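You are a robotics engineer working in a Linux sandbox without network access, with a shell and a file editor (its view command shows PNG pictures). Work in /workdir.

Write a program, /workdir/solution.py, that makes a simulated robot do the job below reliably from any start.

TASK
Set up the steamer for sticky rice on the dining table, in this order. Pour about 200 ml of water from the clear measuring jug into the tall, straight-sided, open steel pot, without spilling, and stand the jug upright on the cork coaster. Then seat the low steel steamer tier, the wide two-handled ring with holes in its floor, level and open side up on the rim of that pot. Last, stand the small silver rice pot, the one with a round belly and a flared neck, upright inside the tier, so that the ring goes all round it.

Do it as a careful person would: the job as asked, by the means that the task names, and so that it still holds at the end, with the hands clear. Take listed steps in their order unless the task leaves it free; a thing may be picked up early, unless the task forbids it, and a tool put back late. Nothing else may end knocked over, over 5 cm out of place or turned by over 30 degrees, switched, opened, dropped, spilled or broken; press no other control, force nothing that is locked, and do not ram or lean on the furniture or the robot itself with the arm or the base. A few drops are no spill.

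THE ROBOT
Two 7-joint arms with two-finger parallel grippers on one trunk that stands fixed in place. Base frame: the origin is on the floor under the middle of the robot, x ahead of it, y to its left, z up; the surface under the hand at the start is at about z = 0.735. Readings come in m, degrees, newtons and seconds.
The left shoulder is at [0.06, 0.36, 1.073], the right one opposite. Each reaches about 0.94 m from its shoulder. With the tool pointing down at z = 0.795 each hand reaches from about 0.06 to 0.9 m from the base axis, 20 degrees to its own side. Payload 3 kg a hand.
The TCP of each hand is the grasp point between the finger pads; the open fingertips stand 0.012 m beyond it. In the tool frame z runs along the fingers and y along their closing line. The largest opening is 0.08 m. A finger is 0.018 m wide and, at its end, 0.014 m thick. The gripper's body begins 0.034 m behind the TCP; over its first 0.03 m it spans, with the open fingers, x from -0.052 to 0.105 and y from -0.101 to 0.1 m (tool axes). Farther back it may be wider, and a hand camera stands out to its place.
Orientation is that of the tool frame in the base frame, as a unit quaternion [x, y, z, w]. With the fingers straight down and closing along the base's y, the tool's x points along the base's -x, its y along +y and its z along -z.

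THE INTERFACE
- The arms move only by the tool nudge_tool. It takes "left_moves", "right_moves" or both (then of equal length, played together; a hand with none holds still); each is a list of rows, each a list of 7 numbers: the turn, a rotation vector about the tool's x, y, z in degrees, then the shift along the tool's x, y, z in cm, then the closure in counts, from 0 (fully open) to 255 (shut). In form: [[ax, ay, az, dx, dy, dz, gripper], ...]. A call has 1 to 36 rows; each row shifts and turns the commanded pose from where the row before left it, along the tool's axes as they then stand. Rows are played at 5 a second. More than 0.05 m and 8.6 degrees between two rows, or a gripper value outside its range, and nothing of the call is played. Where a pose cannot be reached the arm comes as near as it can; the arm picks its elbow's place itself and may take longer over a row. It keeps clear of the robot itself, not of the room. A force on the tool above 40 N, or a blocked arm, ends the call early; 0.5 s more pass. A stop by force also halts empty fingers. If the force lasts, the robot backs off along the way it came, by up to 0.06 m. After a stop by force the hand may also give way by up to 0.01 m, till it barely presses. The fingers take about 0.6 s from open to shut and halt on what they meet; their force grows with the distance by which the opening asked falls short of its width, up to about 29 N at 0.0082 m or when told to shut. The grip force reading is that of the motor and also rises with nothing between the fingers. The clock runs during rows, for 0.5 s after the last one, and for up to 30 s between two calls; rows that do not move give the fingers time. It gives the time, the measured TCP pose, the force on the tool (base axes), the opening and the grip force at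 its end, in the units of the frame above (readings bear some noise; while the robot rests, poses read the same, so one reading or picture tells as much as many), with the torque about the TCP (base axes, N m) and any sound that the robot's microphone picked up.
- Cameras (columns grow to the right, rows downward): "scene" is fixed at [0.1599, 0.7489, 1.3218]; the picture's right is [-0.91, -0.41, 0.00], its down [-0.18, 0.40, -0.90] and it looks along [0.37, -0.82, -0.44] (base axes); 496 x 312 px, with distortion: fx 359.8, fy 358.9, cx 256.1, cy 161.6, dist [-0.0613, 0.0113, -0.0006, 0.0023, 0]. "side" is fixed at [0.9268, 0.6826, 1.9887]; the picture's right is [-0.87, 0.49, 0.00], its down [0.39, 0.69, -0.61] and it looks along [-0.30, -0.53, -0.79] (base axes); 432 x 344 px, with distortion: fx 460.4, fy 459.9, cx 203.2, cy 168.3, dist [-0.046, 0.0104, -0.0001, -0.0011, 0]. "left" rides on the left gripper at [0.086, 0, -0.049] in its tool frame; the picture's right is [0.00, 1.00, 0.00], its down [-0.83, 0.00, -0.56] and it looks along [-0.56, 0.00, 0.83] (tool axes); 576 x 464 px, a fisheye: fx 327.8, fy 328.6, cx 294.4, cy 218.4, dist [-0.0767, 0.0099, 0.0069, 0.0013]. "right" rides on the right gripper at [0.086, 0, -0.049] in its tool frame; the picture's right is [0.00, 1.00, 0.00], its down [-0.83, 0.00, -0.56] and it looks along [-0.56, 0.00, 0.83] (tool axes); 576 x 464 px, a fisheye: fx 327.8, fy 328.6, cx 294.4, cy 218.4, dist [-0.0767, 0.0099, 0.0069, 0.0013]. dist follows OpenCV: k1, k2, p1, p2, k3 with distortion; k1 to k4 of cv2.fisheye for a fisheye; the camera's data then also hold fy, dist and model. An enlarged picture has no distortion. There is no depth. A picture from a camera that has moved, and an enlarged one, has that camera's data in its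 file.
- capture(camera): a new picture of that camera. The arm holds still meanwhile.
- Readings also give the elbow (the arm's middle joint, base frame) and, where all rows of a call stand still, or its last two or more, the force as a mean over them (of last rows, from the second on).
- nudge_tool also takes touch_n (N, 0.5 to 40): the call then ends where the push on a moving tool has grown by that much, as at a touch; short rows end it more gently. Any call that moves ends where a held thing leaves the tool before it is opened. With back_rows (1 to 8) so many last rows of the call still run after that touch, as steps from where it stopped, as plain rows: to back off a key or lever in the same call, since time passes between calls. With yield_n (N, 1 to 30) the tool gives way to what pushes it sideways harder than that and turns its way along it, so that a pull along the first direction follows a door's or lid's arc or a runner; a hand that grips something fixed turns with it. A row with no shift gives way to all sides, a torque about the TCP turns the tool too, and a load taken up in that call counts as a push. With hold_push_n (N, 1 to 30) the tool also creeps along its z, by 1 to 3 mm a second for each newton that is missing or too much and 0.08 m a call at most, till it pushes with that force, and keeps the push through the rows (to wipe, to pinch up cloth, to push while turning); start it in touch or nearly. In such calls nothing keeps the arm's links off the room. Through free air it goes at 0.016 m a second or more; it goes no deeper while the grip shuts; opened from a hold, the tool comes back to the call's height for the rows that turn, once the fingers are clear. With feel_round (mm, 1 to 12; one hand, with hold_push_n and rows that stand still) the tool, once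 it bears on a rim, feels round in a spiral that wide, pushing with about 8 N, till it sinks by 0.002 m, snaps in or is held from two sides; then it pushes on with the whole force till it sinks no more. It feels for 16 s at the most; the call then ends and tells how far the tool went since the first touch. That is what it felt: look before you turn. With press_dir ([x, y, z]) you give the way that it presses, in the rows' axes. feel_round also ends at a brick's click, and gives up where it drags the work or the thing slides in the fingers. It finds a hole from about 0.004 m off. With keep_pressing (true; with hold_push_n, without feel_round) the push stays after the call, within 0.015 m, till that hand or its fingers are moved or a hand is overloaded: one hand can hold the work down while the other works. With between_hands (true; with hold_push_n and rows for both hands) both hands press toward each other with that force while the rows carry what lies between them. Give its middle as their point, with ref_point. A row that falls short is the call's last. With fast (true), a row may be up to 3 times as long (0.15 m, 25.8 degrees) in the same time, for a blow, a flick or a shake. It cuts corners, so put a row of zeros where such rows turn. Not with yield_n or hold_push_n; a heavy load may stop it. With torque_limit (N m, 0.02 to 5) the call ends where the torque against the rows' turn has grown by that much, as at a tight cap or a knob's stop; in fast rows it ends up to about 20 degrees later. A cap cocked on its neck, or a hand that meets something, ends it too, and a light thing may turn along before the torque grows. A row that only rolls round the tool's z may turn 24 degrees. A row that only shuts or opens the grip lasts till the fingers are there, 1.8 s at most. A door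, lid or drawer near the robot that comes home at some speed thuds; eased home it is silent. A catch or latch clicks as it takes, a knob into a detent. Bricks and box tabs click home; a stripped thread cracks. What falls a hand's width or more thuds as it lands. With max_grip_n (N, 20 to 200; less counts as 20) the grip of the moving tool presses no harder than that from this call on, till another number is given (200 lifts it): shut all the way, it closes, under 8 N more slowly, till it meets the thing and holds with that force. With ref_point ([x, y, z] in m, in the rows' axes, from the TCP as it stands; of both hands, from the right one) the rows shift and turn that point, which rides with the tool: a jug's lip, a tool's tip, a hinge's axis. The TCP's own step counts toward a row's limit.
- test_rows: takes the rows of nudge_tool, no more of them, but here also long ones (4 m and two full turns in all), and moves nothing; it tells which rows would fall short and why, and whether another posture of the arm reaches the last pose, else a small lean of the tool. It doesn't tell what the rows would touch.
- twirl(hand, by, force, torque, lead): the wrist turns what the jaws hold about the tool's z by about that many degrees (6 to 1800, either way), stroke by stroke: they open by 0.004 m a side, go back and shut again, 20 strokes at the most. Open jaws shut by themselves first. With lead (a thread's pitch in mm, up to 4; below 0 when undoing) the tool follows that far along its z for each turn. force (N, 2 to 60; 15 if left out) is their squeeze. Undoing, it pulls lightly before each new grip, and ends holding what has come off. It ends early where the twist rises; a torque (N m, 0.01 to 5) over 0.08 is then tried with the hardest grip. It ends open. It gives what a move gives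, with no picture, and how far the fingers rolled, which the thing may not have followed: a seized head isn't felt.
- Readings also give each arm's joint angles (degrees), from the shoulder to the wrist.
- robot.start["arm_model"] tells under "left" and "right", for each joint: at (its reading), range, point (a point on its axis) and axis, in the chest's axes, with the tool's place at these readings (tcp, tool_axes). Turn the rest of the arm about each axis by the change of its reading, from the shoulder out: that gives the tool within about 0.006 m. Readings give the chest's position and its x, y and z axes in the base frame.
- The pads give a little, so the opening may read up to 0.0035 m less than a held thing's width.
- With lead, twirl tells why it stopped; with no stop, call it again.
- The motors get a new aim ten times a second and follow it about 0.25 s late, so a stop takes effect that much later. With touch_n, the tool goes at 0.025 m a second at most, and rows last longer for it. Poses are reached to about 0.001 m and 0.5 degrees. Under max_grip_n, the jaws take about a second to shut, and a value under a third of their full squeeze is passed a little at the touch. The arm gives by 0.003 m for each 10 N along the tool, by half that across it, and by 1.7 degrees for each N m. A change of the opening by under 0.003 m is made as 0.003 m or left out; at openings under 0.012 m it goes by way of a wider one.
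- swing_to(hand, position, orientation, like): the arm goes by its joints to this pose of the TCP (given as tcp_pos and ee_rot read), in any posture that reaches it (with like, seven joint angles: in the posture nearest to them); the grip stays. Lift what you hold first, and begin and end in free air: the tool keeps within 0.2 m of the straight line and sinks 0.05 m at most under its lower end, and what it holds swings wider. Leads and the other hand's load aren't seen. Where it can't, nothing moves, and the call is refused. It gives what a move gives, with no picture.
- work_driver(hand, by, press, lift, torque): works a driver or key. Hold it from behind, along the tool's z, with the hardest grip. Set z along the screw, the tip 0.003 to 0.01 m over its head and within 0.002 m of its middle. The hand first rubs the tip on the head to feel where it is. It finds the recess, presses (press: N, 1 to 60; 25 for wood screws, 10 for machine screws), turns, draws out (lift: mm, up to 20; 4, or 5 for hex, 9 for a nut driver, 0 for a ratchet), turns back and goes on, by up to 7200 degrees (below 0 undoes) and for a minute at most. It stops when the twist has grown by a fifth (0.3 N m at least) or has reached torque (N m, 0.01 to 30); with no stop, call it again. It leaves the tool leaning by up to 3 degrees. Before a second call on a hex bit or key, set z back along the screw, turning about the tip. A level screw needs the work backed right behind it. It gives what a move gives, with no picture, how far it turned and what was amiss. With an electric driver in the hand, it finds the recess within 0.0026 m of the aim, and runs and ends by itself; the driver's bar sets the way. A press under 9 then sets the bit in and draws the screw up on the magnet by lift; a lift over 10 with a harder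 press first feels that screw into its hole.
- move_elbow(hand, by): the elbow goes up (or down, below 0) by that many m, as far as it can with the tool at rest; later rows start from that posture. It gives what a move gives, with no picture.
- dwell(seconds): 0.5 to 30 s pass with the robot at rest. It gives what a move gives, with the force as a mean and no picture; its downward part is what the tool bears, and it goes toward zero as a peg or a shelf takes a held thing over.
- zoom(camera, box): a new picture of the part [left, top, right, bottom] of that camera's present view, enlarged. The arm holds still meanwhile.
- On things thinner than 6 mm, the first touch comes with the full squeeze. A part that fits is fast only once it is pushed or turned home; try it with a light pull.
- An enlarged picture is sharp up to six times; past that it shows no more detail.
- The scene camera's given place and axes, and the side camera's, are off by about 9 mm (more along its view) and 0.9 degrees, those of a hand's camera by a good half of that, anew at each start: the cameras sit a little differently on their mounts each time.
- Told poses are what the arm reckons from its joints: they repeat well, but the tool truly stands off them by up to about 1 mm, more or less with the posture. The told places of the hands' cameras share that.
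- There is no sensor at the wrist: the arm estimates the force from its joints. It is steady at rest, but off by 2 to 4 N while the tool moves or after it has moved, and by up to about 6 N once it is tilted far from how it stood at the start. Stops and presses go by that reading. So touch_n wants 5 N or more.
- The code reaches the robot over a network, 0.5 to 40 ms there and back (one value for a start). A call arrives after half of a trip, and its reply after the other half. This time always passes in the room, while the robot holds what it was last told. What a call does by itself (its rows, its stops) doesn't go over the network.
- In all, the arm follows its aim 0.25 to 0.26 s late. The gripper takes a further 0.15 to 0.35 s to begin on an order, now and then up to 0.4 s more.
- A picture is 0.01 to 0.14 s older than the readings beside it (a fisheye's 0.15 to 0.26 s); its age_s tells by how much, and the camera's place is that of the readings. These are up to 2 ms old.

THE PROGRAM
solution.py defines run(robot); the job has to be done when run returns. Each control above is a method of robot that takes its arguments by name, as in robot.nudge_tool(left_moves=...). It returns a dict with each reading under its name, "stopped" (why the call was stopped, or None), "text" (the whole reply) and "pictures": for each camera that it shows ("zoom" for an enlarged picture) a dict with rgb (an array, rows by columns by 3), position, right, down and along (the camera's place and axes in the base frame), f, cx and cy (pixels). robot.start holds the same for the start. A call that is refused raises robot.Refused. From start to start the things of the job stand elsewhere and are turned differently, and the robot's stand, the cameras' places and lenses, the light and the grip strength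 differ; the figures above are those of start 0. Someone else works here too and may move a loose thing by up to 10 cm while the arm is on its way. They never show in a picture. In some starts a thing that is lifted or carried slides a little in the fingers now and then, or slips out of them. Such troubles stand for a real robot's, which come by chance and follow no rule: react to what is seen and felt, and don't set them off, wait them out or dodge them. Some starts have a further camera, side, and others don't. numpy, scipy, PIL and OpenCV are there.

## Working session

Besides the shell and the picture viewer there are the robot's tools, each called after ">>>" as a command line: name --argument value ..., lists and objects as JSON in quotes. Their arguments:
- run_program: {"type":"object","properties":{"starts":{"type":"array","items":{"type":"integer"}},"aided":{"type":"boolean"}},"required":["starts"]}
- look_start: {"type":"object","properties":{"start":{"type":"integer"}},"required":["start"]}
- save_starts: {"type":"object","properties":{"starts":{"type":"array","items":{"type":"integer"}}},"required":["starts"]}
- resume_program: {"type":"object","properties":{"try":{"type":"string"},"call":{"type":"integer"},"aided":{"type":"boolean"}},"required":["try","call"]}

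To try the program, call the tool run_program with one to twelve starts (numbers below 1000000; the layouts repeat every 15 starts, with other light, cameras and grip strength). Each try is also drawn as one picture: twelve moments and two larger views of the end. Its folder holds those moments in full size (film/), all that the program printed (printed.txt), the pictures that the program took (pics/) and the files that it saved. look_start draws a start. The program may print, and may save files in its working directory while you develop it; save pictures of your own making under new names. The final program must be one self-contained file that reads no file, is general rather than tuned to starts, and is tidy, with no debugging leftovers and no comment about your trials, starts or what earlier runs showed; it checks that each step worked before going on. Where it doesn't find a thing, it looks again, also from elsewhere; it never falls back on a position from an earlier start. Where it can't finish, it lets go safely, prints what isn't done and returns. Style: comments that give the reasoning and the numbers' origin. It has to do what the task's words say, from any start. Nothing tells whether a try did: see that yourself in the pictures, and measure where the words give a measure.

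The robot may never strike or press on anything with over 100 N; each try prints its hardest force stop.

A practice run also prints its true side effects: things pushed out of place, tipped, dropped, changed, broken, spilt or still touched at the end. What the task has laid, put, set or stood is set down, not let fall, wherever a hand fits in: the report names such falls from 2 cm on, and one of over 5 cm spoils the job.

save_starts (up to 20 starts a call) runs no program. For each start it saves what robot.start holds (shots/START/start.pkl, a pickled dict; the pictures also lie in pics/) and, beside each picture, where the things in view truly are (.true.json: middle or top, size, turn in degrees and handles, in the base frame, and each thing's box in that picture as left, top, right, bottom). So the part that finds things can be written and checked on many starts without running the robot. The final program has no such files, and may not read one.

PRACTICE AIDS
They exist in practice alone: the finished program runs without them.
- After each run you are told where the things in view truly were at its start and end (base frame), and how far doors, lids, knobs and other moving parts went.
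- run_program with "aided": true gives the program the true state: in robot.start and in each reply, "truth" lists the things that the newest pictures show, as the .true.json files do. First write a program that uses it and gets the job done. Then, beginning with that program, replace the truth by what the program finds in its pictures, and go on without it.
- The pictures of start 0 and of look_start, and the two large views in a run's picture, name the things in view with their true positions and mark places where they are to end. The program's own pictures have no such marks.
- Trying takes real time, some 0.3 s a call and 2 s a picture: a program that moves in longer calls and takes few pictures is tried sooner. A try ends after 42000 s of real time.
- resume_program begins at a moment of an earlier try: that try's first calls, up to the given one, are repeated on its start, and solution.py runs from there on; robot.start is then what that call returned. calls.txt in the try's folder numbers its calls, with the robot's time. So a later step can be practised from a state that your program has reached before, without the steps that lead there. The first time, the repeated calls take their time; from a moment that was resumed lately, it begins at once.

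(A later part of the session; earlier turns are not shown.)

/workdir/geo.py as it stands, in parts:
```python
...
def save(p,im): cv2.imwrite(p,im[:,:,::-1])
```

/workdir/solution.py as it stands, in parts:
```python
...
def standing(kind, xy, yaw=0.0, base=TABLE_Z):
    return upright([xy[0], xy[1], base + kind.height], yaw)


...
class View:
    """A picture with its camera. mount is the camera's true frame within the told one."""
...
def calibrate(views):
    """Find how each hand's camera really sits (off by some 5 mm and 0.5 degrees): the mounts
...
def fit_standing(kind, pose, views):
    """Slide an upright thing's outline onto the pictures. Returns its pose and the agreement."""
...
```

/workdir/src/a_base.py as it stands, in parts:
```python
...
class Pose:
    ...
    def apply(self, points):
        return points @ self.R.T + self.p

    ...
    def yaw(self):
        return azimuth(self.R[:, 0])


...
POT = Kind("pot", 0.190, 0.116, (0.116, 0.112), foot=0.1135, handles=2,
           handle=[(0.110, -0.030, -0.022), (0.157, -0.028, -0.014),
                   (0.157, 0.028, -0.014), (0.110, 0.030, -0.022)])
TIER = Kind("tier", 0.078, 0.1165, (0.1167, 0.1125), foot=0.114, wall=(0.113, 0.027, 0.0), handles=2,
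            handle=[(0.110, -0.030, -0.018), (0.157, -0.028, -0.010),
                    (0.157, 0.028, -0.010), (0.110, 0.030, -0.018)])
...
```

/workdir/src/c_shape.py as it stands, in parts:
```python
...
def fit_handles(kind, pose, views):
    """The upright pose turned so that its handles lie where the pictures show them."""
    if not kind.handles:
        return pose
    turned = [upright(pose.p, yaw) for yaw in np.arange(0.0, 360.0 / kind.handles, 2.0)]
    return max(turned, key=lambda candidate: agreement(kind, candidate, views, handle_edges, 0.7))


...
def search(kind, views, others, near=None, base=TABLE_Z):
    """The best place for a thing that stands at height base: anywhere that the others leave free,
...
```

View /workdir/v/m.png

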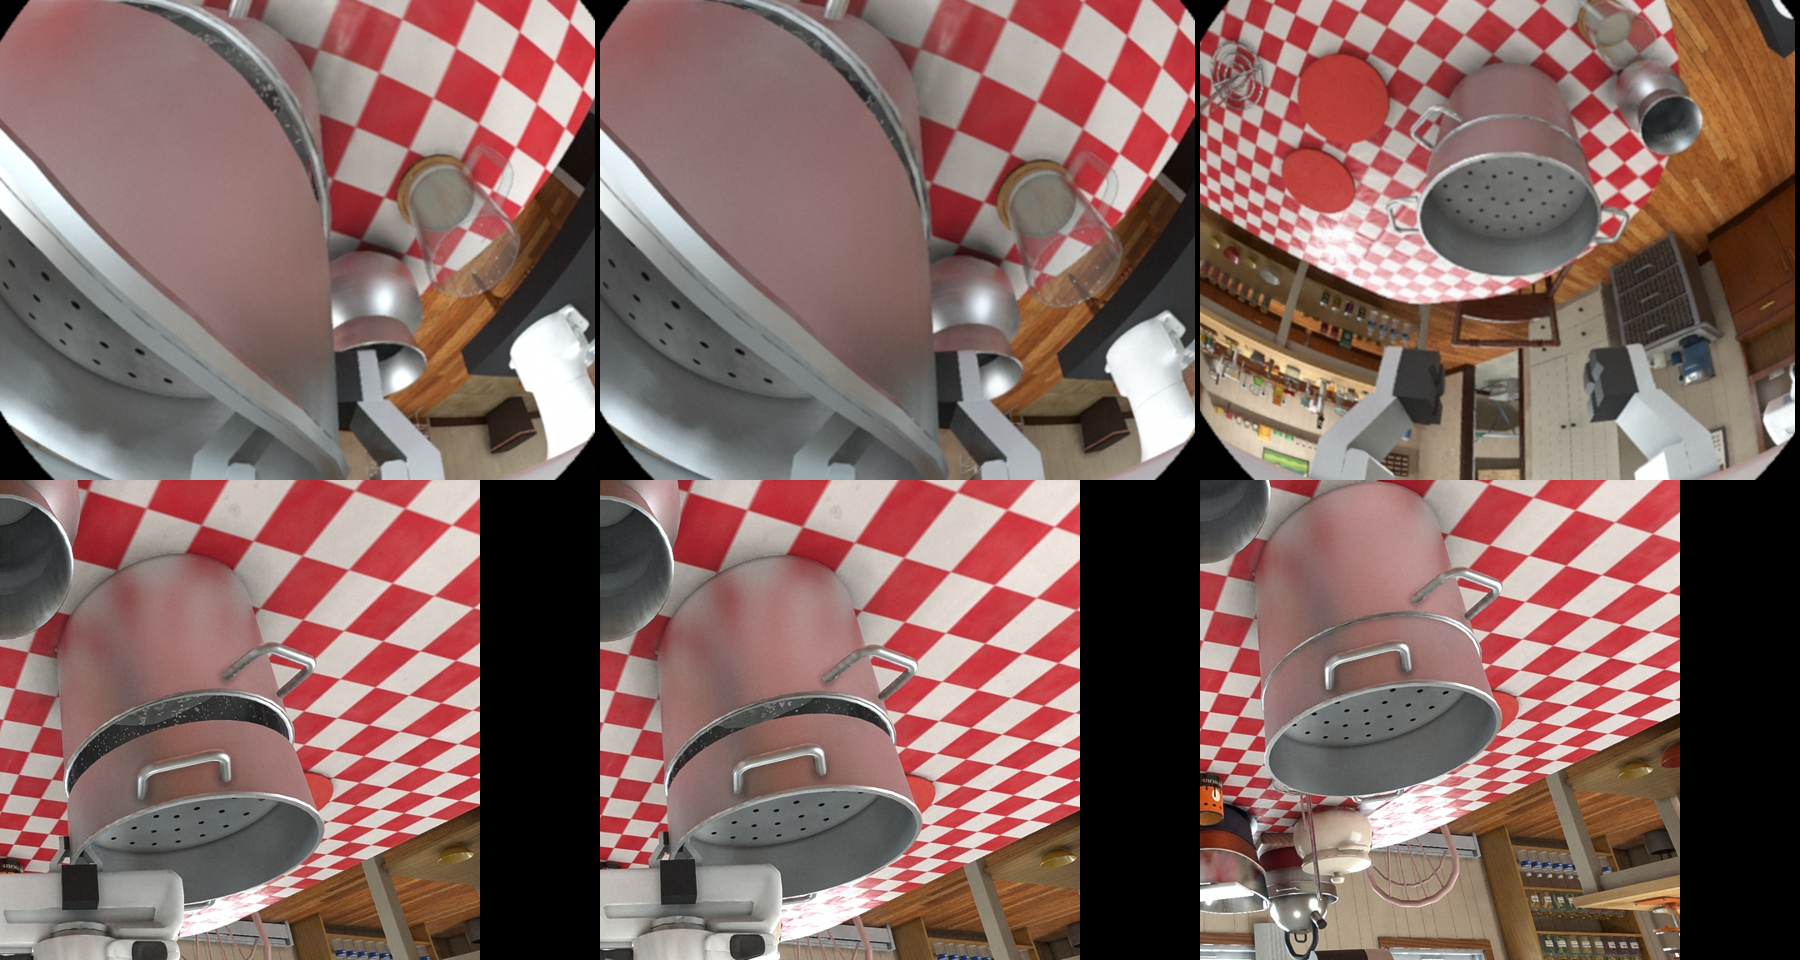

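```bash
cd /workdir && cat > rp.py <<'EOF'
import json,glob,os,numpy as np
from PIL import Image
import solution as S
def pic(f):
    d=json.load(open(f[:-4]+'.json')); d['rgb']=np.array(Image.open(f).convert('RGB')); return d
def load(run):
    fs=sorted(f for f in glob.glob(f'runs/{run}/pics/*.png') if not f.endswith(('scene.png','side.png')))
    P={os.path.basename(f)[:-4]:pic(f) for f in fs}
    names=list(P)
    mounts=S.calibrate([(n.split('_')[1],S.View(P[n])) for n in names[:10]])
    V={}; last={}
    for n in names:
        h=n.split('_')[1]
        if h=='zoom': h=min(last,key=lambda q:np.linalg.norm(np.subtract(P[last[q]]['position'],P[n]['position'])))
        else: last[h]=n
        V[n]=S.View(P[n],mounts[h]); V[n].hand=h
    return V
EOF
python - <<'EOF'
from rp import *
V=load('028_start107')
for n,v in V.items():
    if int(n[:3])<152: continue
    out=[]
    for xy in ((0.717,0.199),(0.710,0.216)):
        p,a=S.fit_standing(S.TIER,S.standing(S.TIER,xy,base=0.925),[v]); out.append('%.4f %.4f a%.2f'%(*p.p[:2],a))
    print(n,v.hand,np.round(v.camera.p,3),out)
from PIL import Image
d='/workdir/runs/028_start107/pics/'
fs=['157_right','161_left','162_zoom','166_left','174_right','177_left','183_left','188_zoom','194_left','195_zoom','198_left','199_zoom']
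ims=[Image.open(d+f+'.png').convert('RGB') for f in fs]
ims=[i.resize((int(i.width*360/i.height),360)).rotate(180) for i in ims]
W=Image.new('RGB',(1800,1080))
for k,i in enumerate(ims): W.paste(i,(450*(k%4),360*(k//4)))
W.save('/workdir/v/m.png')
EOF
sed -n 124,190p runs/028_start107/calls.txt | tr '\n' ';'; ls runs/028_start107/film
```

```text
152_right right [ 0.469 -0.014  1.278] ['0.7138 0.1987 a0.72', '0.7138 0.1987 a0.72']
153_zoom left [0.42  0.576 1.252] ['0.7181 0.1992 a0.73', '0.7181 0.1992 a0.73']
154_zoom right [ 0.469 -0.014  1.278] ['0.7151 0.2009 a0.67', '0.7152 0.2009 a0.67']
157_right right [ 0.423 -0.174  1.246] ['0.7153 0.2014 a0.65', '0.7153 0.2014 a0.65']
161_left left [0.444 0.336 1.156] ['0.7125 0.2038 a0.12', '0.7126 0.2038 a0.12']
162_zoom right [ 0.424 -0.174  1.246] ['0.7145 0.2013 a0.40', '0.7146 0.2013 a0.40']
166_left left [0.417 0.404 0.956] ['0.7161 0.1982 a0.04', '0.7271 0.2091 a0.04']
167_zoom right [ 0.424 -0.175  1.246] ['0.7149 0.2016 a0.36', '0.7149 0.2016 a0.36']
174_right right [ 0.454 -0.174  1.246] ['0.7143 0.2008 a0.68', '0.7143 0.2008 a0.68']
177_left left [0.537 0.356 1.155] ['0.7163 0.2003 a0.54', '0.7163 0.2003 a0.54']
178_zoom right [ 0.454 -0.174  1.246] ['0.7148 0.2018 a0.57', '0.7148 0.2018 a0.57']
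183_left left [0.486 0.388 0.956] ['0.7110 0.1930 a0.00', '0.7040 0.2100 a0.00']
184_zoom right [ 0.454 -0.174  1.246] ['0.7149 0.2019 a0.53', '0.7149 0.2019 a0.53']
187_left left [0.486 0.388 0.898] ['0.7110 0.1930 a0.00', '0.7040 0.2100 a0.00']
188_zoom right [ 0.454 -0.174  1.246] ['0.7151 0.2019 a0.56', '0.7151 0.2018 a0.56']
194_left left [0.485 0.388 1.196] ['0.7093 0.2149 a0.07', '0.7093 0.2149 a0.07']
195_zoom right [ 0.454 -0.174  1.246] ['0.7084 0.2185 a0.53', '0.7084 0.2185 a0.53']
198_left left [0.623 0.232 1.194] ['0.7097 0.2168 a0.35', '0.7097 0.2168 a0.35']
199_zoom right [ 0.454 -0.174  1.246] ['0.7089 0.2176 a0.56', '0.7089 0.2176 a0.56']
202_left left [0.615 0.251 1.194] ['0.7098 0.2167 a0.37', '0.7098 0.2167 a0.37']
203_zoom right [ 0.454 -0.174  1.246] ['0.7088 0.2176 a0.56', '0.7089 0.2176 a0.56']
207_left left [0.615 0.251 1.111] ['0.7099 0.2167 a0.38', '0.7099 0.2167 a0.38']
208_zoom right [ 0.454 -0.174  1.246] ['0.7090 0.2174 a0.50', '0.7089 0.2174 a0.50']
215_left left [0.487 0.267 1.353] ['0.7095 0.2161 a0.68', '0.7094 0.2161 a0.68']
216_zoom right [ 0.454 -0.174  1.246] ['0.7090 0.2176 a0.67', '0.7090 0.2176 a0.67']
124 213.8 s nudge_tool;125 214.8 s dwell;126 214.8 s capture;127 214.8 s zoom;128 215.0 s zoom;129 217.6 s nudge_tool;130 218.6 s dwell;131 218.6 s capture;132 223.0 s nudge_tool;133 224.0 s dwell;134 224.1 s capture;135 224.1 s zoom;136 224.4 s test_rows;137 229.6 s nudge_tool;138 230.6 s dwell;139 230.6 s capture;140 230.6 s zoom;141 232.5 s nudge_tool;142 234.8 s nudge_tool;143 239.2 s nudge_tool;144 240.7 s nudge_tool;145 241.7 s dwell;146 241.8 s capture;147 244.2 s nudge_tool;148 245.2 s dwell;149 245.2 s capture;150 245.2 s zoom;151 245.6 s test_rows;152 250.1 s nudge_tool;153 251.2 s dwell;154 251.2 s capture;155 251.2 s zoom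;156 255.0 s nudge_tool;157 256.0 s dwell;158 256.0 s capture;159 256.1 s zoom;160 257.9 s nudge_tool;161 259.8 s nudge_tool;162 264.5 s nudge_tool;163 265.5 s dwell;164 265.5 s capture;165 265.6 s zoom;166 271.0 s nudge_tool;167 272.0 s dwell;168 272.0 s capture;169 272.0 s zoom;170 275.8 s nudge_tool;171 276.8 s dwell;172 276.8 s capture;173 276.9 s zoom;174 281.6 s nudge_tool;175 282.6 s dwell;176 282.6 s capture;177 282.6 s zoom;178 286.3 s nudge_tool;179 288.7 s nudge_tool;180 290.2 s nudge_tool;181 292.5 s nudge_tool;182 295.2 s nudge_tool;183 296.3 s dwell;184 296.3 s capture;185 296.3 s zoom;186 299.1 s nudge_tool;00_0s.png
01_19s.png
02_37s.png
03_71s.png
04_89s.png
05_107s.png
06_127s.png
07_156s.png
08_186s.png
09_223s.png
10_265s.png
11_299s.png
```

View /workdir/v/m.png

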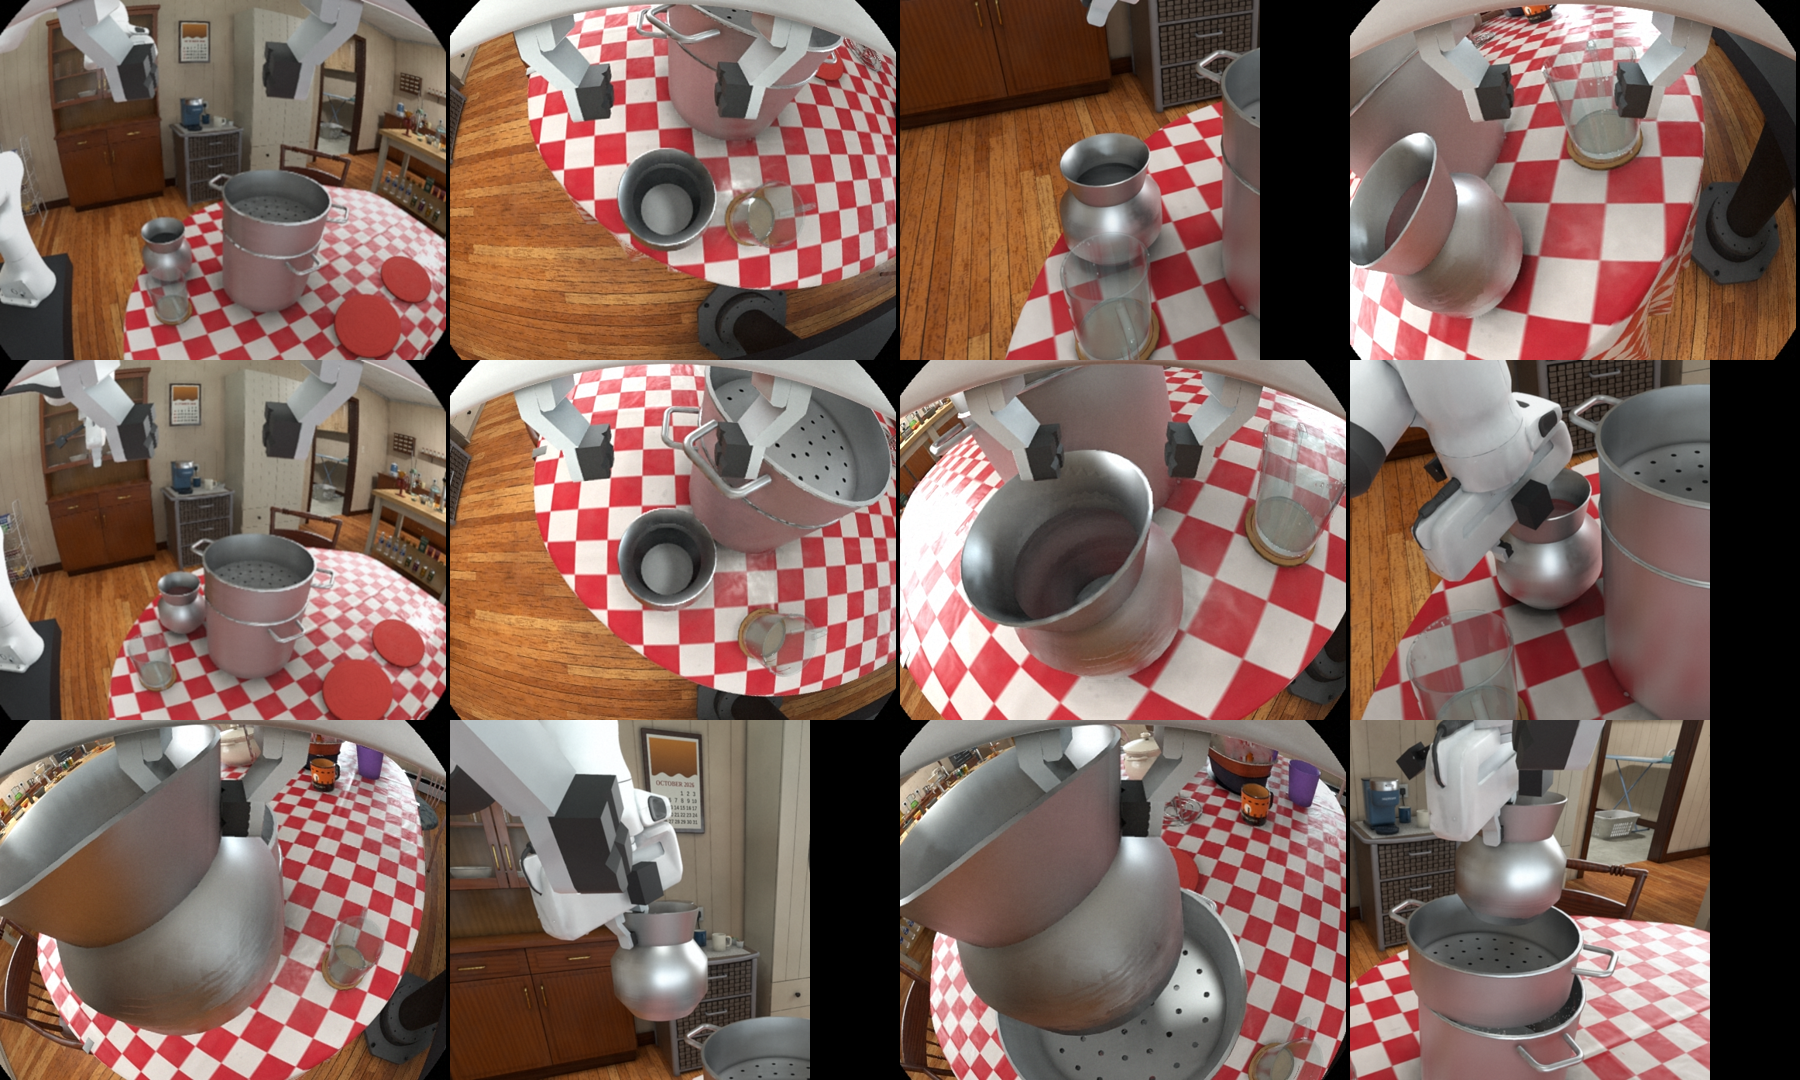

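```bash
cd /workdir && python - <<'EOF'
from rp import *
V=load('028_start107')
vs=[V['177_left'],V['178_zoom']]
tier=S.fit_handles(S.TIER,S.standing(S.TIER,(0.7155,0.2005),base=0.925),vs)
rice,a=S.search(S.RICE,vs,{},np.array([0.53,0.34,0]))
print('rice',rice.p,a,'tier yaw',tier.yaw())
bars=tier.apply(np.vstack(S.TIER.bars)); print('belly to tier handle mm',1000*(np.linalg.norm((bars-rice.p)[:,:2],axis=1).min()-0.066-0.005))
pot=S.standing(S.POT,(0.717,0.199),-95); bars=pot.apply(np.vstack(S.POT.bars)); print('belly to pot handle mm',1000*(np.linalg.norm((bars-rice.p)[:,:2],axis=1).min()-0.066-0.005))
EOF
grep -ho "the [a-z ]* has been moved\|the [a-z ]* is not where\|keeps moving" runs/*/printed.txt | sort | uniq -c; ls runs/028_start104/pics | grep png | tr '\n' ' '; sed -n 40,60p runs/028_start104/calls.txt | tr '\n' ';'
```

```text
rice [0.58010312 0.3562541  0.878     ] 0.5747968751064821 tier yaw 124.0
belly to tier handle mm -23.076350463653476
belly to pot handle mm 50.4569079206157
      3 the coaster is not where
      1 the jug is not where
      6 the pot is not where
      8 the rice pot has been moved
      5 the rice pot is not where
      6 the tier has been moved
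000_left.png 000_right.png 000_scene.png 000_side.png 006_left.png 010_left.png 014_left.png 018_left.png 023_right.png 027_right.png 031_right.png 035_right.png 040_right.png 044_left.png 045_zoom.png 046_zoom.png 051_left.png 052_zoom.png 056_left.png 057_zoom.png 068_right.png 072_left.png 073_zoom.png 074_zoom.png 079_left.png 080_zoom.png 083_left.png 084_zoom.png 091_left.png 092_zoom.png 095_left.png 096_zoom.png 102_left.png 103_zoom.png 115_left.png 116_zoom.png 120_right.png 122_left.png 123_zoom.png 127_left.png 128_zoom.png 136_left.png 137_zoom.png 138_zoom.png 142_left.png 145_right.png 146_zoom.png 147_zoom.png 151_right.png 152_zoom.png 156_right.png 157_zoom.png 162_right.png 163_zoom.png 167_right.png 168_zoom.png 171_right.png 172_zoom.png 180_right.png 181_zoom.png 182_zoom.png 185_right.png 189_left.png 190_zoom.png 194_left.png 195_zoom.png 202_right.png 205_left.png 206_zoom.png 210_left.png 211_zoom.png 215_left.png 216_zoom.png 221_left.png 222_zoom.png 226_left.png 227_zoom.png 230_left.png 231_zoom.png 239_left.png 240_zoom.png 40 84.3 s capture;41 84.4 s zoom;42 87.5 s nudge_tool;43 88.5 s dwell;44 88.5 s capture;45 88.5 s zoom;46 90.7 s nudge_tool;47 92.6 s nudge_tool;48 94.7 s nudge_tool;49 96.4 s nudge_tool;50 98.7 s nudge_tool;51 103.8 s nudge_tool;52 105.1 s nudge_tool;53 106.2 s dwell;54 106.2 s capture;55 109.8 s nudge_tool;56 110.8 s dwell;57 110.8 s capture;58 110.8 s zoom;59 113.0 s zoom;60 113.1 s test_rows;
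```

View /workdir/runs/028_start104/film.png

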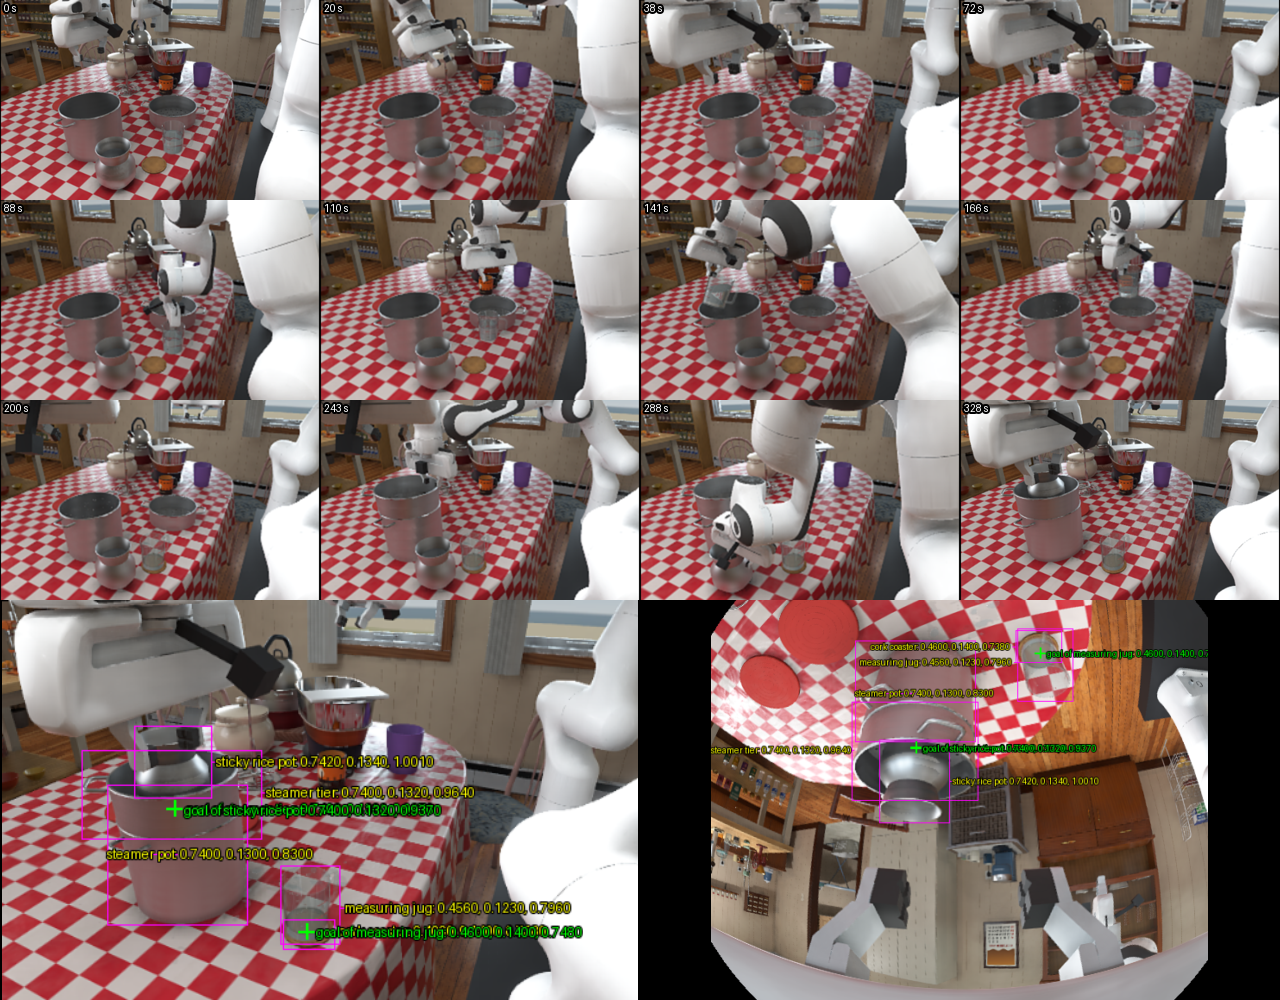

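```bash
cd /workdir && python - <<'EOF'
from PIL import Image
d='/workdir/runs/028_start104/pics/'
fs=['044_left','072_left','046_zoom','074_zoom']
ims=[Image.open(d+f+'.png').convert('RGB') for f in fs]
ims=[i.resize((int(i.width*700/i.height),700),Image.LANCZOS).rotate(180) for i in ims]
W=Image.new('RGB',(1760,1400))
for k,i in enumerate(ims): W.paste(i,(880*(k%2),700*(k//2)))
W.save('/workdir/v/m.png')
EOF
```

```text
(no output)
```

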